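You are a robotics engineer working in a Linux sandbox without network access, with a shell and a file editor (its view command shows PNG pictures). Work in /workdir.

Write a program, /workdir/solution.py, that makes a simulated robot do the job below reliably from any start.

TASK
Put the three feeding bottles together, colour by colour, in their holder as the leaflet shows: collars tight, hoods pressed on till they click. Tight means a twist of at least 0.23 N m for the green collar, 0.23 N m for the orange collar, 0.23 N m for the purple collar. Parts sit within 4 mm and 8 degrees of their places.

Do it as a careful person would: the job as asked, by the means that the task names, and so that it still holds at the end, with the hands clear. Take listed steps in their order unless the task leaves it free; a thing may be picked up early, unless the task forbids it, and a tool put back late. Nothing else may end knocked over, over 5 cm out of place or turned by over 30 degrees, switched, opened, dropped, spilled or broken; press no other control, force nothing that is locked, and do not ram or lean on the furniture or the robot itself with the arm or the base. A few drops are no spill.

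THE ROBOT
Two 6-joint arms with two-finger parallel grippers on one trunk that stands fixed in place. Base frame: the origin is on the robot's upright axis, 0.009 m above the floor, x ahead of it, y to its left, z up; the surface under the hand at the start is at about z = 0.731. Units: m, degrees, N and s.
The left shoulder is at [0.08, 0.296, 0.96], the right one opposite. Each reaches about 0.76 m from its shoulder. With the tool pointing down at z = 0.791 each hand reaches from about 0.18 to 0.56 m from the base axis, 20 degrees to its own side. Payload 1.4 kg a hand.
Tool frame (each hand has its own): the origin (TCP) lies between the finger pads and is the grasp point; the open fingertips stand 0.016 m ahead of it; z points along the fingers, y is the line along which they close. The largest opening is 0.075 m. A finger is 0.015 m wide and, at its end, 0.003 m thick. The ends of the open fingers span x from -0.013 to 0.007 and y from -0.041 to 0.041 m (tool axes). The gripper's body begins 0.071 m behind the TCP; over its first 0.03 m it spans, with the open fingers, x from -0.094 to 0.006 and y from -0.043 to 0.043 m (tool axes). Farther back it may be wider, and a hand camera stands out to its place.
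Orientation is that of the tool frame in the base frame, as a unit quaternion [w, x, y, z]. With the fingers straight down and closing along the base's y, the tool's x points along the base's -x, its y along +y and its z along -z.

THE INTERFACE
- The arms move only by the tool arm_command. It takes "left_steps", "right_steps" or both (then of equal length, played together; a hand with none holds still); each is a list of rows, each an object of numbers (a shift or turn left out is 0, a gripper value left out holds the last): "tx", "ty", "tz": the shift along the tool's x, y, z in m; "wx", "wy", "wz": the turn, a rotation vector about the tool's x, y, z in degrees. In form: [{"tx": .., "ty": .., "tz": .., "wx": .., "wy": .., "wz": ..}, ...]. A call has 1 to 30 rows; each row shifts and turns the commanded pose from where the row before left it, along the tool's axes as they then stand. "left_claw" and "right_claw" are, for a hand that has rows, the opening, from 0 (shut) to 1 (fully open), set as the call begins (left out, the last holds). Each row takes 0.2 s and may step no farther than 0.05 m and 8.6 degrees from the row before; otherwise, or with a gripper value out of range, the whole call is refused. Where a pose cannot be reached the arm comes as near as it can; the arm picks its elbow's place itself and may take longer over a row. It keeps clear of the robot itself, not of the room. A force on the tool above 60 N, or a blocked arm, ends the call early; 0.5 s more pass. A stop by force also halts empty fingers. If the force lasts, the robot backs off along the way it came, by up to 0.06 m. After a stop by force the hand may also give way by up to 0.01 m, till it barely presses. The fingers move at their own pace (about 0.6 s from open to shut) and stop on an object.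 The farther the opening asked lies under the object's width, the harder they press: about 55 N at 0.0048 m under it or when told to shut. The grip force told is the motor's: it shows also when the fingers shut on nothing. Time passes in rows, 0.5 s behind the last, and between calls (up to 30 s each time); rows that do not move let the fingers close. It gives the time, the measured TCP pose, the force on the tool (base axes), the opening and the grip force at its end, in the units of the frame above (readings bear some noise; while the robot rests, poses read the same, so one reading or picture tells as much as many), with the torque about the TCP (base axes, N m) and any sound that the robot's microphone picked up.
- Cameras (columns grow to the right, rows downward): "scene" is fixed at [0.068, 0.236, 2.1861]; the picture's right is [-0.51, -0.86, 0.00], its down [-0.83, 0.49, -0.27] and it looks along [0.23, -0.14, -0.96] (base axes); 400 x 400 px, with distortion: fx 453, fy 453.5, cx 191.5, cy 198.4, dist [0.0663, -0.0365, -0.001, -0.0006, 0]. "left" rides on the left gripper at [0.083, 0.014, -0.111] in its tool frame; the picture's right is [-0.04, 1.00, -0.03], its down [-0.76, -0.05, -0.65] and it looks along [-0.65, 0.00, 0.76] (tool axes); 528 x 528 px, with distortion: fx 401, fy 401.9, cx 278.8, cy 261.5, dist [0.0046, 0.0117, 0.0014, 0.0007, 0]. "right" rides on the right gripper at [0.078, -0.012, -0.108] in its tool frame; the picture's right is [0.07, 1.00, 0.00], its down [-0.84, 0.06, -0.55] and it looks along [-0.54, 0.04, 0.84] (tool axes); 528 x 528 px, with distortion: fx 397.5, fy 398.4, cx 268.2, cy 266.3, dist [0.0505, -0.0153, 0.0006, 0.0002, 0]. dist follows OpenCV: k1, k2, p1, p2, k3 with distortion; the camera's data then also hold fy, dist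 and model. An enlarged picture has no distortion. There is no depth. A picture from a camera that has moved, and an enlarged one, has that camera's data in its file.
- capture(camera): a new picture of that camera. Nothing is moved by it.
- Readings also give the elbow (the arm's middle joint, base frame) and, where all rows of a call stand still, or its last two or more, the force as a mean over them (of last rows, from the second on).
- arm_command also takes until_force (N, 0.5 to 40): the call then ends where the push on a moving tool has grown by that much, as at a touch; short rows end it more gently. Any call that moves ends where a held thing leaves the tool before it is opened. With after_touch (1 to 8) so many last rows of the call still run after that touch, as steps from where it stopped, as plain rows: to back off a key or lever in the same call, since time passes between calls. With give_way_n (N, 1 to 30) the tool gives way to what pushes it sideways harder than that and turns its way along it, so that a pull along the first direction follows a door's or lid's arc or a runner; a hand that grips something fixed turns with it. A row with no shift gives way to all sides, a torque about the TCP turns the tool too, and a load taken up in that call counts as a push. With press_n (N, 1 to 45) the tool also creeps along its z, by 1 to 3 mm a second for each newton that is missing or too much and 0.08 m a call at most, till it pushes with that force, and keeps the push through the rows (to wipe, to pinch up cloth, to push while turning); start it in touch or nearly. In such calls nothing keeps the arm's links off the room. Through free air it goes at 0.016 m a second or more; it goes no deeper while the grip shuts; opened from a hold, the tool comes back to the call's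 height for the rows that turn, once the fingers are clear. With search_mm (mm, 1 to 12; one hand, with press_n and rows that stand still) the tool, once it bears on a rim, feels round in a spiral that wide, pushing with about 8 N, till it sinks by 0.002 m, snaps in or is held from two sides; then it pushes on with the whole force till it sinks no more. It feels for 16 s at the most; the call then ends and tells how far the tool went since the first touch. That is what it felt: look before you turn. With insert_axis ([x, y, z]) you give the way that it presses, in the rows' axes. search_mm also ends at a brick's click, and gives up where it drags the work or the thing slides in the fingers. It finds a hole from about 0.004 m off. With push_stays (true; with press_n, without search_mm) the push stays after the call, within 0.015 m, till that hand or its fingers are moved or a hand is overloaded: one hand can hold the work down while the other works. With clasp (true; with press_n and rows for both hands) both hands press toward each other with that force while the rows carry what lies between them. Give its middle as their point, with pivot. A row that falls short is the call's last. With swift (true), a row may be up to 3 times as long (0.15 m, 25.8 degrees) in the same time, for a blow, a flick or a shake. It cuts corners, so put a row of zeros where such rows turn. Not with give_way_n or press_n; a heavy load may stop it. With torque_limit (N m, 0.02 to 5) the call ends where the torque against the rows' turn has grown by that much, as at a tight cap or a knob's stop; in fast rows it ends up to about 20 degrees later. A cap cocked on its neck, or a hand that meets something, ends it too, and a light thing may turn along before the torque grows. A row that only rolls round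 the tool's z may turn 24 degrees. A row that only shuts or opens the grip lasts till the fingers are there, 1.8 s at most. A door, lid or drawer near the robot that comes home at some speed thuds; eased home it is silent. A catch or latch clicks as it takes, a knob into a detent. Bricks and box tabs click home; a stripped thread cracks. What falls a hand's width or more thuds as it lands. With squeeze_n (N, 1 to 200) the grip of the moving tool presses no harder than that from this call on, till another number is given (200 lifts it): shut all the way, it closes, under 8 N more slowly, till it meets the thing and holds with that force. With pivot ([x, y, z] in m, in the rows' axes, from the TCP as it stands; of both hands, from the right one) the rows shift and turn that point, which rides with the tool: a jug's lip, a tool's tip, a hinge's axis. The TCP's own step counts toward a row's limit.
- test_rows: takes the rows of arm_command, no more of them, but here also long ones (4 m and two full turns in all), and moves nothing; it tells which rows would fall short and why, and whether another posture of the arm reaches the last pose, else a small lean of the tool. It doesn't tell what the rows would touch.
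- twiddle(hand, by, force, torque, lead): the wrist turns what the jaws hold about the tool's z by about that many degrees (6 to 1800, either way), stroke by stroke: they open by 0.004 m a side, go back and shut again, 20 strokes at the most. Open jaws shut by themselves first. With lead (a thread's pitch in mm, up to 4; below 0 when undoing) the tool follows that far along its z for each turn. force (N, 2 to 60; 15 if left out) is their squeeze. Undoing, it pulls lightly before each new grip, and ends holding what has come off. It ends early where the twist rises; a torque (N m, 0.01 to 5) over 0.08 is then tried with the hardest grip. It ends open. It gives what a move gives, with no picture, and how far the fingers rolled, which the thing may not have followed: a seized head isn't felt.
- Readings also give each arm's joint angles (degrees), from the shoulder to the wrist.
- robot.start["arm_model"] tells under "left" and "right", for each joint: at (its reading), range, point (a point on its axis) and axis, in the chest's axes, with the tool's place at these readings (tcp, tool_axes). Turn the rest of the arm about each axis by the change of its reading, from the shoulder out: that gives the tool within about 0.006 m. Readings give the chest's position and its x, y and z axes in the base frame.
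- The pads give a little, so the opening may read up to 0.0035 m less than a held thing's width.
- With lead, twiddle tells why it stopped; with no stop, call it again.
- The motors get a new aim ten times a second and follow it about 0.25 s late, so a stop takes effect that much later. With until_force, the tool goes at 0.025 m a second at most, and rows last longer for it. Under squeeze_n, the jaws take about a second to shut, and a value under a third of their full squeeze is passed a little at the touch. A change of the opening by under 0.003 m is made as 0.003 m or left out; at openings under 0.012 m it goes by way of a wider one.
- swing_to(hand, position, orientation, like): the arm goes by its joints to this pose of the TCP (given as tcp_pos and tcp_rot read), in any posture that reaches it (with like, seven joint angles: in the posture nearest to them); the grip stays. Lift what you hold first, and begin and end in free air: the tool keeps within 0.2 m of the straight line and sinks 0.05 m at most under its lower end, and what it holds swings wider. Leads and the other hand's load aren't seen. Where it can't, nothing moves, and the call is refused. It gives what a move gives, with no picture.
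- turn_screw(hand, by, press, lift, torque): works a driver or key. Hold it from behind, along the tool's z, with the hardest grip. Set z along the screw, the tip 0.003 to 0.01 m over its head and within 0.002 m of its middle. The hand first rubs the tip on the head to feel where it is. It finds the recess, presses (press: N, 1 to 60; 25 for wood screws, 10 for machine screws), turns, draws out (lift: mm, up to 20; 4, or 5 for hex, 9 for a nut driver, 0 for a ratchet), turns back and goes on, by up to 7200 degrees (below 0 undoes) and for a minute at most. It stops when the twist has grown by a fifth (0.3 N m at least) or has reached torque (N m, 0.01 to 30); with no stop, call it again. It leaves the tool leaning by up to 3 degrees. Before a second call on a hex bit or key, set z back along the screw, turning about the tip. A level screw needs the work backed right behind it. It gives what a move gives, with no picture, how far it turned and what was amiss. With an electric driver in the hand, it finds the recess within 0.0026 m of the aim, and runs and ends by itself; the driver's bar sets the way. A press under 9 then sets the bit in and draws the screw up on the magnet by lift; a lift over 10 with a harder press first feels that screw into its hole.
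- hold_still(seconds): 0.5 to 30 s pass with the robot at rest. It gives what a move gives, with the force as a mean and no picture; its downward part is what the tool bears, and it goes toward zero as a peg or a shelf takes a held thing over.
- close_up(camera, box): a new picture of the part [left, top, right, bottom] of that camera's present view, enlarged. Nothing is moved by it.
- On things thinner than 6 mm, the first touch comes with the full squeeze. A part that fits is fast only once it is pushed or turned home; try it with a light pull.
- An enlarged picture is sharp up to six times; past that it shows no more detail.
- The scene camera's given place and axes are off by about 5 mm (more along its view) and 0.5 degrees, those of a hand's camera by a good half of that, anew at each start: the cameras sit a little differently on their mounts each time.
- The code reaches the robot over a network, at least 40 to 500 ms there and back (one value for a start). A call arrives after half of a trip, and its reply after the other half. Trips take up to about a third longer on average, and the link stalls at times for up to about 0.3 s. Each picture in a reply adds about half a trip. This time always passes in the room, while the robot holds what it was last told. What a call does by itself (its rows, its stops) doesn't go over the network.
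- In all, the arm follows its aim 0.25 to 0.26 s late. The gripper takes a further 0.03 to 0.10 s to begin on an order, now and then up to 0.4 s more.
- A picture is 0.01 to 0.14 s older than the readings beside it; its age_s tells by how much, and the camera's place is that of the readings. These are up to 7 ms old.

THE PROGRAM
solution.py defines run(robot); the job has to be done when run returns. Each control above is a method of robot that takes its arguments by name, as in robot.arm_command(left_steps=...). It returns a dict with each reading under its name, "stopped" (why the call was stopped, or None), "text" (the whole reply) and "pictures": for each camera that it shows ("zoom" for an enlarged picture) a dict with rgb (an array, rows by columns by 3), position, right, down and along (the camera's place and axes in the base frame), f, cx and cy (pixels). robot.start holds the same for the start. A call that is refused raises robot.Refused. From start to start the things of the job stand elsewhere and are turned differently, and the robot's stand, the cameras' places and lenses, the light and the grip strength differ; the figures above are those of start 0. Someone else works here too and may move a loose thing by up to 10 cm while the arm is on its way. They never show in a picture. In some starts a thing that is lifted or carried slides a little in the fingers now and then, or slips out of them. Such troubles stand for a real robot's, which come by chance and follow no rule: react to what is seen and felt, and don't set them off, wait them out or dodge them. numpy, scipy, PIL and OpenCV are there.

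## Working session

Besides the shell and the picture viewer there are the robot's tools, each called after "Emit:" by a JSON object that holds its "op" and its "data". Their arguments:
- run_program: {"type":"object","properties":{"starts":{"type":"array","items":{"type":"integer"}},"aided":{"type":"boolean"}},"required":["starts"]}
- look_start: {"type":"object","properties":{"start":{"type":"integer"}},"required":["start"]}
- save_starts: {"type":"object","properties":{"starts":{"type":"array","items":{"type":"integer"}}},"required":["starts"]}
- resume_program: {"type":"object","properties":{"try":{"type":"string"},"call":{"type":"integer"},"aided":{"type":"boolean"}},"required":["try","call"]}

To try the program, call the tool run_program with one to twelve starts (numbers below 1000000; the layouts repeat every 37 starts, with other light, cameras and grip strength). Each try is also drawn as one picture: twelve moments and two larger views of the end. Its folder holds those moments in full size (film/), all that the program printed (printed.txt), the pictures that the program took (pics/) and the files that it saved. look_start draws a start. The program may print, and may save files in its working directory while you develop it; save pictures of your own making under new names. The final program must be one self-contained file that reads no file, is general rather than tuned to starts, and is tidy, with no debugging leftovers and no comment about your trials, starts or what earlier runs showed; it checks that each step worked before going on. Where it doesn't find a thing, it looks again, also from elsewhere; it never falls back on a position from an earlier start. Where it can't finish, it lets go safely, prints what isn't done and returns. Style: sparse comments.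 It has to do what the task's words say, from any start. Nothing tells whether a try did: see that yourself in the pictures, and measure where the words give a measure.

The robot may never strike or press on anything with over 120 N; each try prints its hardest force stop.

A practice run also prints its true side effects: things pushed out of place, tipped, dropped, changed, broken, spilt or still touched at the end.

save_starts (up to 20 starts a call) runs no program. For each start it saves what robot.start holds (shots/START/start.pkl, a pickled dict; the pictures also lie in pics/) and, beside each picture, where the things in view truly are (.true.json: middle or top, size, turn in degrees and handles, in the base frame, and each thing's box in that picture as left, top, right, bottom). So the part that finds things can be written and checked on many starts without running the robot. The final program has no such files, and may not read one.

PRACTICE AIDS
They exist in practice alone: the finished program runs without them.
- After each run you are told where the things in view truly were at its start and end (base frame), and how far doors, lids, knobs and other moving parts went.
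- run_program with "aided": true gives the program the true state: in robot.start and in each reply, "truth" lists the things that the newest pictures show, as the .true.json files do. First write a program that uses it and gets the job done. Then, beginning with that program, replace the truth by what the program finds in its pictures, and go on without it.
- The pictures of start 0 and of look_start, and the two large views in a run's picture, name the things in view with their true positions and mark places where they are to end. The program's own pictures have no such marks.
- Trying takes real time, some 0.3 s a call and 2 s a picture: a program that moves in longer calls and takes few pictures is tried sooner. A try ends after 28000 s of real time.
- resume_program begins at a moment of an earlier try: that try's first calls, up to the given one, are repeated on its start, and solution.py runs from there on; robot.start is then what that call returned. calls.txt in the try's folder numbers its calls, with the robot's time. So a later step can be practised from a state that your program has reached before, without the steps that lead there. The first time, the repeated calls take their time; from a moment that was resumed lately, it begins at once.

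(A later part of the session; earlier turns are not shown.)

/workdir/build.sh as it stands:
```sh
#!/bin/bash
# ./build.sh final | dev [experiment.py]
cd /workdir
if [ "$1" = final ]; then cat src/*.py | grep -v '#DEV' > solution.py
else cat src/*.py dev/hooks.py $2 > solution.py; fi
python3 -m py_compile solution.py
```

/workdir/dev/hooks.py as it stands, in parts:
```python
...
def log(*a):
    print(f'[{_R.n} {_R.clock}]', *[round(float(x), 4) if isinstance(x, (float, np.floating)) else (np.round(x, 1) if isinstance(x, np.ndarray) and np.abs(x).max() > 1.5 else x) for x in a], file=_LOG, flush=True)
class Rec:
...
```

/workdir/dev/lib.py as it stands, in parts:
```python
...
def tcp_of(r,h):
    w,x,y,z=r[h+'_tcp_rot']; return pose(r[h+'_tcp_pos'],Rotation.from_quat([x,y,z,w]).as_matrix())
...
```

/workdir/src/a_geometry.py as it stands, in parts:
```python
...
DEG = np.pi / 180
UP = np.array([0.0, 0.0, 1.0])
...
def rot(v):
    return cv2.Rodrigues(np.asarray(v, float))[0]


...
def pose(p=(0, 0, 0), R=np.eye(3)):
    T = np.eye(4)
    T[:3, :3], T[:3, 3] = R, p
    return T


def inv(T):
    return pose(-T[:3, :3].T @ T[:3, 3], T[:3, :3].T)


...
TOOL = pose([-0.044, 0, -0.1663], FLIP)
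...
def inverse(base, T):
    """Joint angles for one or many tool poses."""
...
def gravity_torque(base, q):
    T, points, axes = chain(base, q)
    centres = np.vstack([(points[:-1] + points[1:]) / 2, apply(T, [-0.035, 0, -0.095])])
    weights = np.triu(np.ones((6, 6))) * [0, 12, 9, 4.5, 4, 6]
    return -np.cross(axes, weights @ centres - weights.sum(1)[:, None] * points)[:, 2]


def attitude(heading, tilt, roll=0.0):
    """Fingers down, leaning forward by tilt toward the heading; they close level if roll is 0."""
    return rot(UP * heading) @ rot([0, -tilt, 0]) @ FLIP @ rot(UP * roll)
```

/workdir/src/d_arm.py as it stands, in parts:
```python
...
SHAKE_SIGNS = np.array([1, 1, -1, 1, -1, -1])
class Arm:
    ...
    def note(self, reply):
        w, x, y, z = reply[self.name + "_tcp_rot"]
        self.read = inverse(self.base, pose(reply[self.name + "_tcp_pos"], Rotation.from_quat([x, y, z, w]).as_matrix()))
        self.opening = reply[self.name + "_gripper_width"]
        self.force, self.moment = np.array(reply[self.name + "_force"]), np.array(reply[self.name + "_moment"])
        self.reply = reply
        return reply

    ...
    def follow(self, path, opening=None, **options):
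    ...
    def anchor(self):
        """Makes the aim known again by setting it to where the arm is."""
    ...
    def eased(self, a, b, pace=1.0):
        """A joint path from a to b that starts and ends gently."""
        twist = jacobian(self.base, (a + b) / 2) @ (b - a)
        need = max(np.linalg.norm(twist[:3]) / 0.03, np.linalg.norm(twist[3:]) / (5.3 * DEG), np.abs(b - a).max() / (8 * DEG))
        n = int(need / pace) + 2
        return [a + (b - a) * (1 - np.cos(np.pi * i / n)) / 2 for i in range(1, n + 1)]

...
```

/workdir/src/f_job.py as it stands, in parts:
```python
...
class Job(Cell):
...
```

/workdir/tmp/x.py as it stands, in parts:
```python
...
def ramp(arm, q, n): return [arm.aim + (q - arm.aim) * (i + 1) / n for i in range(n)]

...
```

```bash
cd /workdir && ./L 015_start12 | sed 's/tool \[[^]]*\]//' | sed -n '/CHECKPOINT col/,$p' | sed 's/holder \[0.424, 0.044\] z0.742 yaw-78.0 tilt0//'
```

```text
[202 462.1] CHECKPOINT col
[204 467.1] tw 0 -40  err [0.1 -0.3 -3.9] [-0.7 0.2 1.7] aim-read [-0.4 4.5 3.9 -0.5 -0.7 -1.6] F [0.4 -0.7 18.3] M [-0.07 0.04 0.1] open 50.6 54.7
[205 469.5] tw 0 -80  err [-0.9 -0.9 -4.4] [-0.459 0.052 1.182] aim-read [-0.3 5.1 2.8 0.2 -1. -1.2] F [-1. -1.2 15.7] M [-0.14 0.16 0.04] open 50.6 55.1
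[206 469.5] T  bottle [0.44, -0.037] z0.75 yaw41.0 tilt0 collar [0.44, -0.037] z0.849 yaw7.0 tilt0 
[211 483.4] back  err [1.9 0.8 8.2] [0.634 -1.047 -0.372] aim-read [-0.153 0.131 -0.066 0.147 0.348 0.353] F [0.3 0.3 0.7] M [0. 0.04 0.] open 74.6 0.2
[212 485.1] CHECKPOINT s0
[214 489.2] tw 1 40  err [0.4 -0.2 3.4] [-0.5 -0.8 1.6] aim-read [-0.5 5.6 3.5 -1.2 1.1 -1.2] F [0.5 -0.8 19.5] M [-0.02 -0.17 0.1] open 43.6 54.5
[215 491.6] tw 1 0  err [-0.7 -1. 2.9] [-1.1 -0.5 1.8] aim-read [-0.6 5.3 3.9 -1.4 0.5 -1.4] F [-0.7 1.5 18.7] M [-0.24 -0.11 0.04] open 43.6 54.6
[216 491.6] T  bottle [0.442, -0.037] z0.75 yaw41.0 tilt0 collar [0.442, -0.037] z0.848 yaw-71.0 tilt0 
[217 494.5] tw 1 -40  err [-1.1 -0.3 2.] [-1.2 -0.5 2.] aim-read [-0.7 5.3 3.8 -0.9 -0. -1.6] F [0.4 0.7 21.] M [-0.28 -0.02 0.07] open 43.6 54.8
[218 497.0] tw 1 -80  err [-1.007 -0.283 1.496] [-0.5 -0.5 1.9] aim-read [-0.5 5.7 3. -0.1 -0.7 -1.8] F [0.7 -0.2 19.5] M [-0.38 0.15 0.09] open 43.6 53.9
[219 497.0] T  bottle [0.441, -0.037] z0.75 yaw40.0 tilt1 collar [0.441, -0.038] z0.847 yaw-150.0 tilt1 
[224 510.9] back  err [1.9 0.3 6.6] [0.444 -0.924 -0.35] aim-read [-0.133 -0.076 -0.085 0.151 0.431 0.303] F [-0.1 0.2 -1.3] M [0.02 -0.02 -0.04] open 75.0 0.0
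[225 512.5] CHECKPOINT s1
[227 516.6] tw 2 40  err [0.3 -0.4 2.1] [-0.6 -0.4 1.6] aim-read [-0.4 5.3 3.8 -1.5 1. -1.2] F [-0.1 -0.7 17.6] M [0.05 -0.14 0.05] open 44.7 55.1
[228 519.1] tw 2 0  err [-0.858 -0.734 1.448] [-0.9 -0.4 1.8] aim-read [-0.6 5.4 3.6 -1. 0.3 -1.4] F [0.8 0.3 21.] M [-0.19 -0.01 0.08] open 44.7 54.9
[229 519.1] T  bottle [0.441, -0.037] z0.75 yaw38.0 tilt0 collar [0.442, -0.037] z0.846 yaw131.0 tilt0 
[230 522.0] tw 2 -40  err [-0.793 -0.534 1.079] [-1.1 -0.5 1.9] aim-read [-0.7 5.3 3.7 -0.7 -0. -1.6] F [-0.2 0.6 19.9] M [-0.26 -0.02 0.03] open 44.7 55.0
[231 524.5] tw 2 -80  err [-1.159 -1.025 0.389] [-1.1 -0.5 1.8] aim-read [-0.6 5.5 3.2 -0.5 -0.1 -1.5] F [-0.5 -0.2 19.2] M [-0.31 0.16 0.06] open 44.7 55.3
[232 524.5] T  bottle [0.441, -0.037] z0.75 yaw37.0 tilt1 collar [0.441, -0.038] z0.845 yaw51.0 tilt1 
[237 538.3] back  err [2.5 0.7 9.1] [0.598 -1.306 -0.33] aim-read [-0.162 0.27 -0.117 0.244 0.526 0.314] F [-2. -1.7 0.] M [-0.01 -0.01 0.03] open 74.6 0.2
[238 540.0] CHECKPOINT s2
[240 544.0] tw 3 40  err [1.7 2.1 4.4] [-0.6 -1.1 1.9] aim-read [-0.7 5.3 4.2 -1.3 1.4 -1.3] F [-0.2 0.5 19.7] M [-0.17 -0.2 0.06] open 43.6 55.0
[241 546.5] tw 3 0  err [1.7 0.2 3.9] [-1.1 -1.2 1.9] aim-read [-0.7 5.3 4.2 -1. 1. -1.5] F [1.2 1. 20.1] M [-0.33 -0.1 0.05] open 43.6 55.2
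[242 546.5] T  bottle [0.442, -0.037] z0.75 yaw28.0 tilt1 collar [0.442, -0.038] z0.844 yaw-35.0 tilt1 
[243 549.4] tw 3 -40  err [2. -0.3 2.8] [-1.5 -1.5 3.] aim-read [-0.8 5.4 3.9 -0.3 0.7 -2.7] F [0.3 0.9 20.1] M [-0.37 0.06 0.2] open 43.6 54.7
[244 551.9] tw 3 -80  err [1.1 -2.6 2.6] [-1.3 -1. 2.4] aim-read [-0.5 5.7 3.4 -0.3 0.2 -2.3] F [-0.5 -1. 19.3] M [-0.33 0.23 0.18] open 43.6 54.8
[245 551.9] T  bottle [0.441, -0.038] z0.75 yaw-20.0 tilt0 collar [0.441, -0.038] z0.844 yaw-115.0 tilt0 
[250 566.0] back  err [2.5 1.2 7.8] [0.474 -1.085 -0.365] aim-read [-0.209 -0.154 0.313 0. 0.501 0.396] F [1. 0.2 -0.3] M [0. -0.01 0.01] open 75.0 0.0
[251 567.6] CHECKPOINT s3
[253 571.7] tw 4 40  err [-1.3 -0.8 2.1] [-0.6 0.1 2.1] aim-read [-0.4 5.2 4. -2.1 0.7 -1.7] F [1. -0.7 18.9] M [0. 0.03 0.16] open 44.0 53.5
[254 574.1] tw 4 0  err [-2.5 -1. 2.1] [-0.8 0.2 2.2] aim-read [-0.5 5.2 3.9 -1.8 -0.1 -1.8] F [0.9 -0.4 18.4] M [0.07 0.06 0.17] open 43.8 52.7
[255 574.1] T holder [0.424, 0.045] z0.742 yaw-78.0 tilt0 bottle [0.44, -0.037] z0.75 yaw-96.0 tilt0 collar [0.44, -0.037] z0.844 yaw168.0 tilt0 
[256 577.0] tw 4 -40  err [-1.4 0.1 1.9] [-0.7 0.1 2.6] aim-read [-0.5 5. 4.3 -1.3 -0.8 -2.3] F [0.5 -0.6 19.3] M [-0.11 -0.06 0.17] open 43.8 52.3
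[257 579.5] tw 4 -80  err [-1. 0.4 1.7] [-0.5 -0.3 2.5] aim-read [-0.5 5.5 3.5 -0.4 -0.8 -2.3] F [0.2 -0.2 20.] M [-0.24 0.05 0.17] open 43.6 51.9
[258 579.5] T holder [0.424, 0.045] z0.742 yaw-78.0 tilt0 bottle [0.441, -0.037] z0.75 yaw-174.0 tilt0 collar [0.441, -0.037] z0.844 yaw90.0 tilt0 
[263 593.4] back  err [3.2 1.8 8.2] [0.498 -1.249 -0.319] aim-read [-0.251 -0.19 0.481 0.019 0.577 0.39] F [-1.2 -0.7 -1.1] M [-0.02 -0.04 0.01] open 74.6 0.1
[264 595.1] CHECKPOINT s4
[266 599.1] tw 5 40  err [2.1 -0. 4.] [-1.1 -1. 2.7] aim-read [-0.6 5.1 4.5 -2. 1.6 -2.2] F [0.5 0. 20.3] M [-0.02 -0.22 0.21] open 44.7 55.0
[267 601.6] tw 5 0  err [-0.7 -0.2 3.1] [-1.9 -1. 2.8] aim-read [-1.1 5.2 4.1 -1.5 1.3 -2.2] F [-0.1 0.7 20.4] M [-0.26 -0.15 0.22] open 44.7 54.5
[268 601.6] T holder [0.424, 0.045] z0.742 yaw-78.0 tilt0 bottle [0.442, -0.037] z0.75 yaw108.0 tilt0 collar [0.442, -0.037] z0.844 yaw12.0 tilt0 
[269 604.5] tw 5 -40  err [-1.2 -0.3 2.4] [-1.3 -0.8 3.] aim-read [-0.9 5.6 3.4 -0.5 0.1 -2.6] F [-0.9 0.1 19.2] M [-0.3 -0.03 0.18] open 44.4 54.6
[270 607.0] tw 5 -80  err [-1.2 -0.4 2.] [-1.2 -0.8 2.4] aim-read [-0.8 5.7 3.2 -0.3 0.1 -2.] F [-1.7 -1.1 17.3] M [-0.32 0.16 0.18] open 44.4 54.3
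[271 607.0] T holder [0.424, 0.045] z0.742 yaw-78.0 tilt0 bottle [0.441, -0.038] z0.75 yaw29.0 tilt0 collar [0.441, -0.038] z0.844 yaw-67.0 tilt0 
[276 620.9] back  err [2.1 1.2 7.4] [0.414 -1.196 -0.211] aim-read [-0.282 0.026 -0.094 0.268 0.611 0.309] F [-1.3 -0.7 1.1] M [0.01 0. -0.01] open 75.0 0.1
[277 622.5] CHECKPOINT s5
[277 622.5] cpu 2.6209
```

```bash
cd /workdir && cat dev/x1.py > tmp/x.py; cat >> tmp/x.py <<'E'
def experiment(robot):
    cell = Job(robot); arm = cell.left; arm.anchor()
    B = np.array([0.5, 1.3, 1.2, 1.1, 1.1, 1.0]) * DEG * SHAKE_SIGNS
    for r, tilt in ((0.3, 5), (0.56, 35)):
        q = inverse(arm.base, pose(arm.base + rot(UP * 0.3) @ [r, 0, 0.0], attitude(0.3, tilt * DEG)))
        arm.follow(arm.eased(arm.aim, q)); log('POSTURE', q / DEG)
        for half, amps in ((1, (1.5, 2, 2.5, 3, 4)), (2, (1.0, 1.3, 1.6, 2))):
            for A in amps:
                e = []
                for sg in (1, -1):
                    arm.follow([q + sg * A * B * (-1) ** (i // half) for i in range(12)] + [q]); e.append((arm.read - q) / DEG)
                log('half', half, 'A', A, 'pp', (e[1] - e[0]) * SHAKE_SIGNS, 'mid', (e[0] + e[1]) / 2)
        for n in (3, 8, 24):
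            e = []
            for sg in (1, -1):
                arm.follow(ramp(arm, q - sg * 4 * B, 4)); arm.follow(ramp(arm, q, n)); e.append((arm.read - q) / DEG)
            log('ramp', n, 'lag', (e[1] - e[0]) * SHAKE_SIGNS / 2, 'mid', (e[0] + e[1]) / 2)
        for k in range(1, 9):
            arm.follow(ramp(arm, q - 0.15 * k * B, 1)); log('step', k, (arm.read - q) / DEG * SHAKE_SIGNS, 'lag', (arm.read - arm.aim) / DEG * SHAKE_SIGNS * .1)
        arm.note(robot.hold_still(seconds=8)); log('creep', (arm.read - q) / DEG * SHAKE_SIGNS)
E
./build.sh dev tmp/x.py; sed -i 's/np.abs(x).max() > 1.5 else x) for/np.abs(x).max() > 5 else np.round(x, 2) if isinstance(x, np.ndarray) and (len(x) != 3 or np.abs(x).max() > 1) else x) for/' dev/hooks.py; ./build.sh dev tmp/x.py
```

```text
(no output)
```

Emit:
{"op": "run_program", "data": {"starts": [12,7], "aided": true}}

```text
start 12: the program ran to its end; ended at 223 s after 81 calls; force stops 0; side effects: none; picture: runs/016_start12/film.png
truly, at the start (base frame, m): bottle holder middle [0.424, 0.044, 0.758], turned -78.0 degrees; green feeding bottle middle [0.379, 0.325, 0.799], turned -20.0 degrees; silicone nipple middle [0.251, 0.362, 0.768], turned -174.0 degrees; orange feeding bottle middle [0.425, 0.27, 0.799], turned -177.0 degrees; silicone nipple middle [0.277, 0.304, 0.768], turned -50.0 degrees; purple feeding bottle middle [0.411, 0.402, 0.799], turned 100.0 degrees; silicone nipple middle [0.293, 0.244, 0.768], turned 34.0 degrees; green collar middle [0.372, -0.281, 0.756], turned 0.0 degrees; green hood middle [0.513, -0.268, 0.77], turned -101.0 degrees; orange collar middle [0.413, -0.357, 0.756], turned -156.0 degrees; orange hood middle [0.484, -0.21, 0.77], turned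 122.0 degrees; purple collar middle [0.391, -0.19, 0.756], turned 71.0 degrees; purple hood middle [0.525, -0.347, 0.77], turned 175.0 degrees; bottle tray middle [0.343, 0.328, 0.748], turned -81.0 degrees; collar tray middle [0.451, -0.28, 0.748], turned -85.0 degrees
truly, at the end (base frame, m): bottle holder middle [0.424, 0.044, 0.758], turned -78.0 degrees; green feeding bottle middle [0.379, 0.325, 0.799], turned -20.0 degrees; silicone nipple middle [0.251, 0.362, 0.768], turned -174.0 degrees; orange feeding bottle middle [0.425, 0.27, 0.799], turned -177.0 degrees; silicone nipple middle [0.277, 0.304, 0.768], turned -50.0 degrees; purple feeding bottle middle [0.411, 0.402, 0.799], turned 100.0 degrees; silicone nipple middle [0.293, 0.244, 0.768], turned 34.0 degrees; green collar middle [0.372, -0.281, 0.756], turned 0.0 degrees; green hood middle [0.513, -0.268, 0.77], turned -101.0 degrees; orange collar middle [0.413, -0.357, 0.756], turned -156.0 degrees; orange hood middle [0.484, -0.21, 0.77], turned 122.0 degrees; purple collar middle [0.391, -0.19, 0.756], turned 71.0 degrees; purple hood middle [0.525, -0.347, 0.77], turned 175.0 degrees; bottle tray middle [0.343, 0.328, 0.748], turned -81.0 degrees; collar tray middle [0.451, -0.28, 0.748], turned -85.0 degrees; bottle set leaflet middle [0.695, 0.065, 0.875], turned -84.0 degrees

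start 7: the program ran to its end; ended at 218 s after 81 calls; force stops 0; side effects: none; picture: runs/016_start7/film.png
truly, at the start (base frame, m): bottle holder middle [0.452, -0.059, 0.763], turned -98.0 degrees; green feeding bottle middle [0.539, 0.27, 0.801], turned 75.0 degrees; silicone nipple middle [0.385, 0.312, 0.773], turned 25.0 degrees; orange feeding bottle middle [0.518, 0.15, 0.801], turned -167.0 degrees; silicone nipple middle [0.383, 0.253, 0.773], turned -53.0 degrees; purple feeding bottle middle [0.499, 0.224, 0.801], turned -34.0 degrees; silicone nipple middle [0.365, 0.194, 0.773], turned 93.0 degrees; green collar middle [0.305, -0.397, 0.763], turned 100.0 degrees; green hood middle [0.413, -0.443, 0.775], turned 98.0 degrees; orange collar middle [0.343, -0.333, 0.763], turned -178.0 degrees; orange hood middle [0.43, -0.297, 0.775], turned -37.0 degrees; purple collar middle [0.323, -0.28, 0.763], turned -113.0 degrees; purple hood middle [0.421, -0.36, 0.775], turned -74.0 degrees; collar tray middle [0.378, -0.358, 0.756], turned -99.0 degrees; bottle tray middle [0.457, 0.238, 0.756], turned -98.0 degrees
truly, at the end (base frame, m): bottle holder middle [0.452, -0.059, 0.763], turned -98.0 degrees; green feeding bottle middle [0.539, 0.27, 0.801], turned 75.0 degrees; silicone nipple middle [0.385, 0.312, 0.773], turned 25.0 degrees; orange feeding bottle middle [0.518, 0.15, 0.801], turned -167.0 degrees; silicone nipple middle [0.383, 0.253, 0.773], turned -53.0 degrees; purple feeding bottle middle [0.499, 0.224, 0.801], turned -34.0 degrees; silicone nipple middle [0.365, 0.194, 0.773], turned 93.0 degrees; green collar middle [0.305, -0.397, 0.763], turned 100.0 degrees; green hood middle [0.413, -0.443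, 0.775], turned 98.0 degrees; orange collar middle [0.343, -0.333, 0.763], turned -178.0 degrees; orange hood middle [0.43, -0.297, 0.775], turned -37.0 degrees; purple collar middle [0.323, -0.28, 0.763], turned -113.0 degrees; purple hood middle [0.421, -0.36, 0.775], turned -74.0 degrees; collar tray middle [0.378, -0.358, 0.756], turned -99.0 degrees; bottle tray middle [0.457, 0.238, 0.756], turned -98.0 degrees
```

```bash
cd /workdir && ./L 016_start12 | cut -d']' -f2-; ./L 016_start7 | cut -d']' -f2- | grep -v step
```

```text
 POSTURE [17.2 11.2 96.2 67.7 -0. 0.]
 half 1 A 1.5 pp [0.15 -0.05 -0.06 0.02 0.24 0.14] mid [-0.06 0.09 0.1 0.13 0.22 -0.1]
 half 1 A 2 pp [0.1 0.12 0.03 0.17 0.2 0.2] mid [0.06 0.09 0.17 -0.01 -0.03 -0.15]
 half 1 A 2.5 pp [0.15 0.9 0.8 0.71 0.73 0.83] mid [0.1 0.18 -0.1 0.17 -0.09 -0.14]
 half 1 A 3 pp [0.07 1.79 1.74 1.24 0.89 0.98] mid [0.18 0.31 -0.24 0.3 -0.07 -0.11]
 half 1 A 4 pp [0.42 2.51 2.1 1.4 1.3 1.42] mid [0.29 0.47 -0.39 0.19 -0.09 -0.04]
 half 2 A 1.0 pp [0.21 -0. -0.04 0.11 0.23 0.2] mid [0.36 0.54 -0.58 0.37 -0.16 -0.39]
 half 2 A 1.3 pp [-0.08 0.97 0.68 0.45 0.36 0.49] mid [0.3 0.49 -0.4 0.16 -0.04 -0.27]
 half 2 A 1.6 pp [0.09 1.55 1.09 0.81 0.77 1.] mid [0.24 0.83 -1.07 0.6 -0.02 -0.27]
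 half 2 A 2 pp [0.5 2.7 2.14 1.59 1.25 1.5] mid [0.34 0.63 -0.51 0.31 -0.07 -0.32]
 ramp 3 lag [0.57 0.9 1.05 1.2 1.17 0.94] mid [0.33 0.54 -0.63 0.41 -0.03 -0.32]
 ramp 8 lag [0.52 1.16 1.11 0.96 0.99 0.71] mid [0.3 0.68 -0.69 0.43 0.05 -0.23]
 ramp 24 lag [0.42 1.4 1.32 0.97 0.81 0.68] mid [0.24 0.75 -0.84 0.48 -0.13 -0.22]
 step 1 [0.65 2. 1.96 1.37 0.82 0.77] lag [0.07 0.22 0.21 0.15 0.1 0.09]
 step 2 [0.44 1.26 1.35 0.84 0.32 0.36] lag [0.06 0.17 0.17 0.12 0.07 0.07]
 step 3 [0.47 1.23 1.32 0.73 0.34 0.38] lag [0.07 0.18 0.19 0.12 0.08 0.08]
 step 4 [0.47 1.23 1.32 0.73 0.34 0.38] lag [0.08 0.2 0.2 0.14 0.1 0.1]
 step 5 [0.21 0.86 1.04 0.5 -0.21 0.03] lag [0.06 0.18 0.19 0.13 0.06 0.08]
 step 6 [0.16 0.78 1.03 0.33 -0.29 -0.02] lag [0.06 0.2 0.21 0.13 0.07 0.09]
 step 7 [0.18 0.48 0.77 0.26 -0.29 -0.24] lag [0.07 0.18 0.2 0.14 0.09 0.08]
 step 8 [0.18 0.42 0.7 0.14 -0.27 -0.24] lag [0.08 0.2 0.21 0.15 0.11 0.1]
 creep [0.18 0.42 0.7 0.14 -0.27 -0.24]
 POSTURE [17.2 45.6 49.6 49.8 -0. -0.]
 half 1 A 1.5 pp [0.04 0.8 1.27 0.26 0.2 0.1] mid [0.24 0.47 -1.98 1.26 0.15 -0.16]
 half 1 A 2 pp [0.13 0.14 1.97 0.98 0.34 0.58] mid [0.05 0.88 -1.11 0.79 0.08 0.02]
 half 1 A 2.5 pp [0.06 0.61 2.46 1.2 0.55 0.6] mid [0.16 1.35 -2.34 1.31 -0.25 -0.04]
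 half 1 A 3 pp [0.26 0.55 1.72 0.75 1.02 1.25] mid [0.13 0.83 -1.21 0.69 -0.15 -0.11]
 half 1 A 4 pp [0.23 2.58 4.19 1.65 1.43 1.62] mid [0.03 1.75 -2.89 1.38 -0.15 0.]
 half 2 A 1.0 pp [0.05 -0.62 0.2 -0.12 0.19 0.08] mid [0.1 2.16 -2.74 1.46 -0.02 -0.02]
 half 2 A 1.3 pp [-0.02 -0.09 -0.25 -0.24 0.43 0.58] mid [0.02 1.4 -1.79 1. -0.14 0.05]
 half 2 A 1.6 pp [0.04 -0.62 -0.35 0.11 0.94 0.95] mid [-0.03 1.27 -2.15 1.17 0.02 0.07]
 half 2 A 2 pp [0.09 0.89 1.69 0.46 1.28 1.14] mid [-0.05 1.64 -1.96 1.06 0.2 0.02]
 ramp 3 lag [0.47 1.68 1.13 1.37 1.05 0.9] mid [-0.16 1.69 -2.51 1.33 0.27 0.16]
 ramp 8 lag [0.51 1.61 0.98 1.1 1.03 0.7] mid [-0.13 1.54 -2.37 1.43 0.04 0.2]
 ramp 24 lag [0.56 2.08 1.36 1.38 0.94 0.74] mid [-0.07 1.55 -2.46 1.38 -0.03 -0.13]
 step 1 [0.31 3.56 3.74 2.71 0.59 0.56] lag [0.04 0.38 0.39 0.29 0.08 0.07]
 step 2 [0.27 3.49 3.61 2.6 0.39 0.33] lag [0.04 0.39 0.4 0.29 0.07 0.06]
 step 3 [0.2 2.72 3.19 2.09 0.28 0.37] lag [0.04 0.33 0.37 0.26 0.08 0.08]
 step 4 [0.17 2.7 3.15 2.05 0.15 0.37] lag [0.05 0.35 0.39 0.27 0.08 0.1]
 step 5 [0.05 2.26 2.36 1.58 -0.25 -0.1] lag [0.04 0.32 0.33 0.24 0.06 0.06]
 step 6 [-0.06 2.16 2.13 1.41 -0.31 -0.21] lag [0.04 0.33 0.32 0.24 0.07 0.07]
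 step 7 [-0.09 2.18 2.24 1.5 -0.33 -0.24] lag [0.04 0.35 0.35 0.27 0.08 0.08]
 step 8 [-0.3 1.54 1.79 0.81 -0.78 -0.34] lag [0.03 0.31 0.32 0.21 0.05 0.09]
 creep [-0.29 1.55 1.81 0.82 -0.77 -0.33]
 cpu 0.327
 POSTURE [17.2 11.2 96.2 67.7 -0. 0.]
 half 1 A 1.5 pp [-0.02 -0.26 -0.05 0.11 0.13 -0.03] mid [0.11 0.37 0. 0.15 0.08 0.08]
 half 1 A 2 pp [0.21 0.28 0.69 0.59 0.46 0.31] mid [0.12 0.19 0.18 0.06 -0.01 -0.1]
 half 1 A 2.5 pp [-0.02 0.85 1.03 0.62 0.65 0.54] mid [0.19 0.24 0. 0.2 -0.12 -0.04]
 half 1 A 3 pp [0.1 0.93 1.17 0.96 0.96 0.53] mid [0.26 0.23 -0.14 0.25 -0.2 -0.17]
 half 1 A 4 pp [0.39 2.69 2.31 1.54 1.18 1.52] mid [0.26 0.34 -0.31 0.3 -0.13 -0.07]
 half 2 A 1.0 pp [0.07 0.08 0.33 0.17 0.25 0.17] mid [0.26 0.61 -0.69 0.38 -0.03 -0.12]
 half 2 A 1.3 pp [0.1 0.46 0.67 0.43 0.68 0.42] mid [0.35 0.44 -0.41 0.28 -0.04 -0.33]
 half 2 A 1.6 pp [0.02 1.55 1.45 0.74 0.94 0.56] mid [0.14 0.53 -0.41 0.26 -0.07 -0.11]
 half 2 A 2 pp [0.59 2.4 2. 1.22 1.45 1.36] mid [0.39 0.51 -0.51 0.38 -0.15 -0.48]
 ramp 3 lag [0.37 1.1 1.1 1.29 0.91 1.21] mid [0.3 0.28 -0.32 0.19 -0.05 -0.28]
 ramp 8 lag [0.34 1.21 1.14 1.08 0.74 0.95] mid [0.38 0.68 -0.6 0.44 -0.17 -0.36]
 ramp 24 lag [0.38 1.34 1.12 0.87 0.69 0.88] mid [0.14 1.07 -1.23 0.8 0.16 -0.02]
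 creep [0.12 0.45 0.62 0.1 -0.5 0.07]
 POSTURE [17.2 45.6 49.6 49.8 -0. -0.]
 half 1 A 1.5 pp [-0.01 -0.04 0.08 -0.23 0.04 -0.04] mid [0.23 0.29 -1.28 0.97 -0.08 -0.02]
 half 1 A 2 pp [-0.1 0.48 2.31 1.15 0.49 0.18] mid [0.16 0.73 -1.57 0.89 -0.15 -0.17]
 half 1 A 2.5 pp [0.01 -0.04 -0.09 0.01 0.68 0.27] mid [0.07 1.52 -3.26 1.79 -0.06 0.01]
 half 1 A 3 pp [0.08 0.27 1.86 1.12 1.01 0.6] mid [0.11 0.94 -0.72 0.52 -0.15 0.02]
 half 1 A 4 pp [0.38 0.21 0.17 0.26 1.6 1.36] mid [0.06 1.77 -2.93 1.3 -0.16 0.04]
 half 2 A 1.0 pp [-0.07 0. -0.45 -0.04 0.21 -0.24] mid [0.06 1.78 -1.83 1. 0.07 -0.01]
 half 2 A 1.3 pp [0.08 -0.08 0.44 0.12 0.75 0.19] mid [0.03 1.63 -1.83 1.08 0.04 -0.09]
 half 2 A 1.6 pp [0.2 -0.15 0.89 0.71 1.24 0.9] mid [0.02 1.17 -1.35 0.84 -0.09 -0.02]
 half 2 A 2 pp [0.26 0.56 2.52 1.64 1.42 1.03] mid [-0.12 1.24 -1.09 0.76 0.09 0.1]
 ramp 3 lag [0.43 1.95 0.66 1.39 1.04 1.14] mid [0.05 1.86 -2.43 1.42 -0.1 -0.08]
 ramp 8 lag [0.37 1.7 0.97 1.08 0.71 0.84] mid [-0.04 1.47 -2.08 1.21 0.03 0.05]
 ramp 24 lag [0.4 1.55 0.36 0.77 0.59 1.09] mid [-0.13 1.16 -1.65 0.91 -0.04 -0.]
 creep [-0.17 1.37 1.12 0.69 -0.49 -0.16]
 cpu 0.3264
```

```bash
cd /workdir/dev && cat > drift.py <<'E'
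from lib import *
base=np.array([.06,.3,.96])
for d in ['016_start12','016_start7']:
    start,n0,calls=pickle.load(open(f'/workdir/runs/{d}/calls.pkl','rb'))
    for hyp,f in {'exact':lambda t,w:t,'r3':lambda t,w:np.round(t,3),'r4':lambda t,w:np.round(t,4)}.items():
        E=[]
        for name,k,r in calls:
            if name=='swing_to':
                w,x,y,z=k['orientation']; aim=pose(k['position'],Rotation.from_quat([x,y,z,w]).as_matrix())
            if name=='arm_command':
                for s in k['left_steps']:
                    w=np.array([s['wx'],s['wy'],s['wz']])*DEG
                    aim=aim@pose(f(np.array([s['tx'],s['ty'],s['tz']]),w),rot(w))
                A=aim@inv(TOOL)@pose([0,0,.074]); B=tcp_of(r,'left')@inv(TOOL)@pose([0,0,.074])
                E.append(np.r_[(np.linalg.norm(B[:3,3]-base)-np.linalg.norm(A[:3,3]-base))*1000,(inverse(base,tcp_of(r,'left'))/DEG-r['left_joint angles'][:2]-0 if 0 else 0)])
        E=np.array(E); print(d,hyp,np.round(E[:,0],1))
print(calls[5][2]['text'])
for name,k,r in calls[40:60]: print(inverse(base,tcp_of(r,'left'))/DEG-np.array(r['left_joint angles'])[[0,1,3,4,5,6]])
E
python3 drift.py
```

```text
016_start12 exact [ 2.7 -0.2 -0.4 -0.5 -0.4 -0.9  1.6 -1.9  3.4 -2.   4.5  1.8  1.7  0.2  2.3  1.5  4.9 -1.8  4.9  5.1 -1.3  0.   5.1  5.2 -1.3 -0.9  5.5  6.7 -1.5 -1.   6.6  6.5  5.2  5.7  6.3  5.9  6.5  6.2  6.6  0.1  1.7  3.4  0.3
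  2.8  1.6  4.7  0.5  2.8  1.1  6.5  3.7  3.8  2.7  2.3  3.2  2.7  1.6  3.8  4.9  1.8  1.2  5.   3.9  1.8  2.3  4.6  5.2  1.3  2.5  5.3  5.4  5.5  5.2  5.4  4.7  4.6  5.   4.7]
016_start12 r3 [ 1.  -0.2  0.6  2.4  4.6  5.   8.2  3.7  8.3  4.8 14.  10.3 10.7  9.3 10.3  8.7 11.3  5.2 12.8 14.3  8.4  8.9 13.8 15.3 12.8 12.4 14.  16.6  8.2  8.1 15.4 15.4 14.1 14.5 15.1 14.8 15.3 15.1 15.5 12.1 13.9 16.8 17.6
 24.2 23.  26.1 20.8 23.2 24.4 32.7 30.9 32.8 30.9 29.8 31.  30.  31.  35.5 37.7 35.3 33.3 36.2 36.2 32.5 31.6 35.5 37.  39.5 39.5 35.3 35.1 34.9 34.2 34.1 33.  32.7 32.7 32. ]
016_start12 r4 [ 2.6 -0.5 -0.9 -0.8 -0.6 -1.5  0.5 -3.2  1.9 -3.9  2.1 -0.4 -0.5 -2.   0.2 -0.8  2.6 -4.   2.7  3.  -3.6 -2.3  2.8  3.  -3.8 -3.4  3.   4.2 -4.1 -3.7  3.3  3.3  2.   2.5  3.   2.7  3.2  3.   3.3 -3.  -1.3  0.5 -2.6
 -0.2 -1.7  1.  -2.8 -0.2 -2.2  3.   0.3  0.5 -0.7 -0.9 -0.1 -0.5 -1.6  0.6  1.6 -1.6 -2.2  1.6  0.4 -1.9 -1.3  1.3  1.8 -2.2 -0.9  2.1  2.3  2.5  2.1  2.4  1.7  1.7  2.1  1.8]
016_start7 exact [ 2.   0.2 -0.  -1.5  0.5 -1.5  1.6 -1.3  2.2 -2.7  4.5  1.6  2.6  0.3  2.3 -1.   3.5 -1.5  4.6  4.7 -2.4 -2.2  4.3  5.4 -1.6 -0.9  5.3  5.5  0.2 -0.5  7.2  5.5  6.1  5.2  5.3  5.5  5.4  5.8  6.3  1.2  1.6  1.7  0.6
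  3.6  4.4  4.3 -0.2  2.3  3.8  4.1  2.9  2.3  2.3  2.8  1.4  2.5 -0.1  3.2  4.5  2.2  1.3  4.4  4.6  1.4  1.8  4.3  5.2  1.6  2.3  3.   3.3  3.7  4.   4.1  3.7  3.6  3.8  3.8]
016_start7 r3 [ 2.8  2.6  3.5  3.9  8.1  6.9 10.8  6.8  9.6  6.7 16.5 12.5 14.  11.8 12.7  8.7 12.4  8.  15.1 16.5  9.8  9.1 15.6 18.1 15.  14.8 16.3 17.9 12.4 11.  18.5 16.9 17.4 16.6 16.7 16.8 16.8 17.1 17.7 15.6 16.3 17.5 20.4
 27.4 28.2 28.1 22.6 25.1 29.5 32.7 32.6 33.7 33.  32.8 31.6 32.2 31.7 37.2 39.7 38.2 35.7 38.1 39.4 34.5 33.5 37.5 39.5 42.1 41.7 35.4 35.4 35.4 35.4 35.2 34.5 34.1 33.9 33.6]
016_start7 r4 [ 2.2  0.2 -0.3 -1.5  0.7 -1.8  0.9 -2.3  1.  -4.3  2.5 -0.3  0.6 -1.7  0.4 -2.9  1.5 -3.5  2.8  2.9 -4.4 -4.3  2.3  3.5 -3.8 -3.2  3.2  3.4 -2.1 -2.9  4.2  2.6  3.1  2.3  2.4  2.5  2.5  2.8  3.3 -1.6 -1.1 -0.9 -2.
  0.9  1.3  0.9 -3.2 -0.5  0.8  0.8 -0.3 -0.7 -0.7 -0.1 -1.6 -0.5 -3.   0.2  1.4 -0.9 -1.8  1.3  1.4 -2.  -1.5  1.2  2.1 -1.6 -0.9  0.1  0.5  0.9  1.2  1.4  1.   0.9  1.1  1.2]
clock: 17.7
left_tcp_pos: [0.3457, 0.3891, 0.9592]
left_tcp_rot: [0.039, -0.149, 0.988, 0.004]
left_force: [0.1, 0.2, -0.3]
left_moment: [-0.01, 0.01, -0.06]
left_gripper_width: 0.075
left_finger_force: 0.1
left_joint angles: [-17.4, 11.4, 0.0, 96.1, 67.9, 89.8, -0.3]
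left_elbow: [0.129, 0.3222, 1.2191]
right_tcp_pos: [0.3127, -0.2393, 1.0141]
right_tcp_rot: [-0.003, -0.003, 1.0, 0.006]
right_force: [-0.7, -0.4, 0.1]
right_moment: [-0.02, 0.03, 0.01]
right_gripper_width: 0.075
right_finger_force: 0.0
right_joint angles: [11.2, 7.2, 0.0, 89.2, 83.7, 89.3, 10.9]
right_elbow: [0.1121, -0.2899, 1.2219]
left joints allow a turn about the tool's z of: [120.0, -120.0]
chest position: [0.0, -0.0, 0.96]
chest axes: [[1.0, 0.0, 0.0], [0.0, 1.0, 0.0], [0.0, 0.0, 1.0]]
[ 34.71    0.121  -0.14    0.057 -89.998   0.033]
[ 34.776   0.076  -0.015  -0.022 -89.989   0.075]
[ 34.825   0.154  -0.286   0.183 -90.056   0.057]
[ 34.813   0.015  -0.071   0.048 -89.994  -0.   ]
[ 34.797  -0.162   0.236  -0.091 -90.004   0.019]
[ 34.599   0.015  -0.076   0.058 -90.098  -0.066]
[ 34.552   0.09   -0.151   0.076 -90.024   0.044]
[ 34.561   0.054  -0.166   0.188 -90.005  -0.026]
[ 34.557   0.056  -0.137   0.155 -90.048   0.019]
[ 34.639   0.022  -0.101   0.076 -89.96    0.019]
[ 34.154   0.016   0.004  -0.032 -89.96    0.121]
[ 34.834   0.125  -0.164   0.125 -90.056  -0.037]
[ 34.582   0.025  -0.103   0.114 -90.028  -0.126]
[ 34.411   0.129  -0.153   0.073 -89.936   0.01 ]
[ 34.382   0.013  -0.049   0.02  -89.986   0.002]
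[ 34.462  -0.062   0.006   0.041 -90.033   0.014]
[ 34.209  -0.01   -0.055  -0.018 -89.968   0.029]
[ 34.607   0.041  -0.045   0.093 -90.109  -0.07 ]
[ 33.939  -0.195   0.321  -0.267 -90.005   0.02 ]
[ 34.402   0.065   0.001  -0.029 -90.02   -0.011]
```

```bash
cd /workdir/dev && cat > fric.py <<'E'
from lib import *
for nd in (4,2,1):
  print('turn decimals',nd)
  for d in ['009_start19','009_start34','010_start12','010_start7','010_start36']:
    start,n0,calls=pickle.load(open(f'/workdir/runs/{d}/calls.pkl','rb'))
    if d=='010_start12':
        for dd,n in (('011_start12',90),('013_start12',180),('015_start12',202)):
            _,n0,c=pickle.load(open(f'/workdir/runs/{dd}/calls.pkl','rb')); calls=calls[:n0]+c[:n-n0]
    for h,base in (('left',np.array([.06,.3,.96])),('right',np.array([.06,-.3,.96]))):
        X=[];D=[]
        for name,k,r in calls:
            if name=='swing_to' and k['hand']==h:
                w,x,y,z=k['orientation']; aim=pose(k['position'],Rotation.from_quat([x,y,z,w]).as_matrix())
            if name=='arm_command' and h+'_steps' in k:
                qs=[inverse(base,aim)]
                for s in k[h+'_steps']:
                    aim=aim@pose(np.round([s['tx'],s['ty'],s['tz']],4),rot(np.round([s['wx'],s['wy'],s['wz']],nd)*DEG)); qs.append(inverse(base,aim))
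                qs=np.array(qs); dq=np.diff(qs,axis=0); e=(qs[-1]-inverse(base,tcp_of(r,h)))/DEG
                if len(dq)>4 and (dq[-3]*dq[-4]).sum()>0:
                    way=qs[-1]-qs[max(0,len(qs)-7)]
                    X.append(np.r_[np.where(np.abs(way)>3*DEG,np.sign(way),np.nan),e,gravity_torque(base,qs[-1])])
                elif len(dq)>6: D.append(e)
        if len(X)<3: continue
        X=np.array(X); lag=X[:,:6]*X[:,6:12]
        if nd==4:
            ok=~np.isnan(lag[:,1])
            print(d,h,'lag',np.nanmedian(lag,0),'sd',np.nanstd(lag,0),'bias',np.nanmean(X[:,6:12]-X[:,:6]*np.nanmedian(lag,0),0),'J2',np.polyfit(X[ok,13],lag[ok,1],1),X[:,13].mean().round(1))
        if D: print('   dither bias',h,np.median(D[-12:],0))
E
python3 fric.py | sed 's/  */ /g'
```

```text
turn decimals 4
009_start19 left lag [0.322 1.043 1.008 0.656 1.087 1.118] sd [0.128 0.115 0.196 0.205 0.255 0.285] bias [-0.065 0.057 0.102 -0.122 -0.131 0.063] J2 [0.031 0.86 ] 7.6
009_start19 right lag [0.527 0.994 0.828 0.79 0.793 1.117] sd [0.14 0.325 0.236 0.401 0.038 0.259] bias [ 0.044 0. -0.036 -0.114 0.038 -0.162] J2 [0.073 0.615] 7.0
009_start34 left lag [0.382 1.273 0.992 0.892 0.972 0.972] sd [0.07 0.126 0.189 0.204 0.153 0.164] bias [-0.041 -0.058 -0.037 -0.158 0.11 0.047] J2 [-0.004 1.29 ] 6.7
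009_start34 right lag [0.445 0.983 1.081 0.926 0.855 1.022] sd [0.111 0.433 0.192 0.273 0.095 0.154] bias [ 0.011 -0.155 -0.044 -0.185 0.095 0.005] J2 [0.147 0.281] 5.9
010_start12 left lag [0.481 0.806 0.892 1.032 1.205 0.9 ] sd [0.185 0.285 0.39 0.51 0.082 0.201] bias [ 0.034 0.017 -0.215 -0.09 0.082 0.138] J2 [0.063 0.49 ] 5.7
 dither bias left [-0.018 0.122 -0.425 0.119 -0.039 0.009]
010_start12 right lag [0.44 0.768 0.942 1.006 0.817 1.243] sd [0.15 0.856 0.852 1.166 0.181 0.189] bias [-0.009 -0.338 0.234 -0.608 -0.148 -0.006] J2 [-0.159 1.489] 6.5
 dither bias right [-0.084 -0.327 -0.324 -0.023 0.151 -0.012]
010_start7 left lag [0.498 0.891 0.864 0.97 0.88 1.17 ] sd [0.12 0.474 0.195 0.115 0.151 0.275] bias [-0.018 -0.187 -0.024 -0.091 -0.151 -0.068] J2 [0.157 0.28 ] 6.3
010_start7 right lag [0.409 0.937 1.02 0.787 0.791 1.057] sd [0.311 0.383 0.231 0.237 0.151 0.174] bias [ 0.023 0.002 -0.116 -0.15 0.151 -0.119] J2 [0.111 0.489] 5.1
010_start36 left lag [0.528 1.128 1.151 0.724 0.972 0.954] sd [0.251 0.319 0.269 0.109 0.038 0.337] bias [ 0.014 0.113 -0.214 -0.071 0.028 -0.078] J2 [0.122 0.363] 4.9
turn decimals 2
 dither bias left [-0.035 0.078 -0.274 -0.015 0.116 -0.025]
 dither bias right [-0.074 -0.339 -0.268 -0.051 0.074 -0.015]
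turn decimals 1
 dither bias left [ 0.216 0.117 -0.594 0.35 -1.359 -0.655]
 dither bias right [-0.102 0.059 -1.315 0.918 0.142 -0.406]
```

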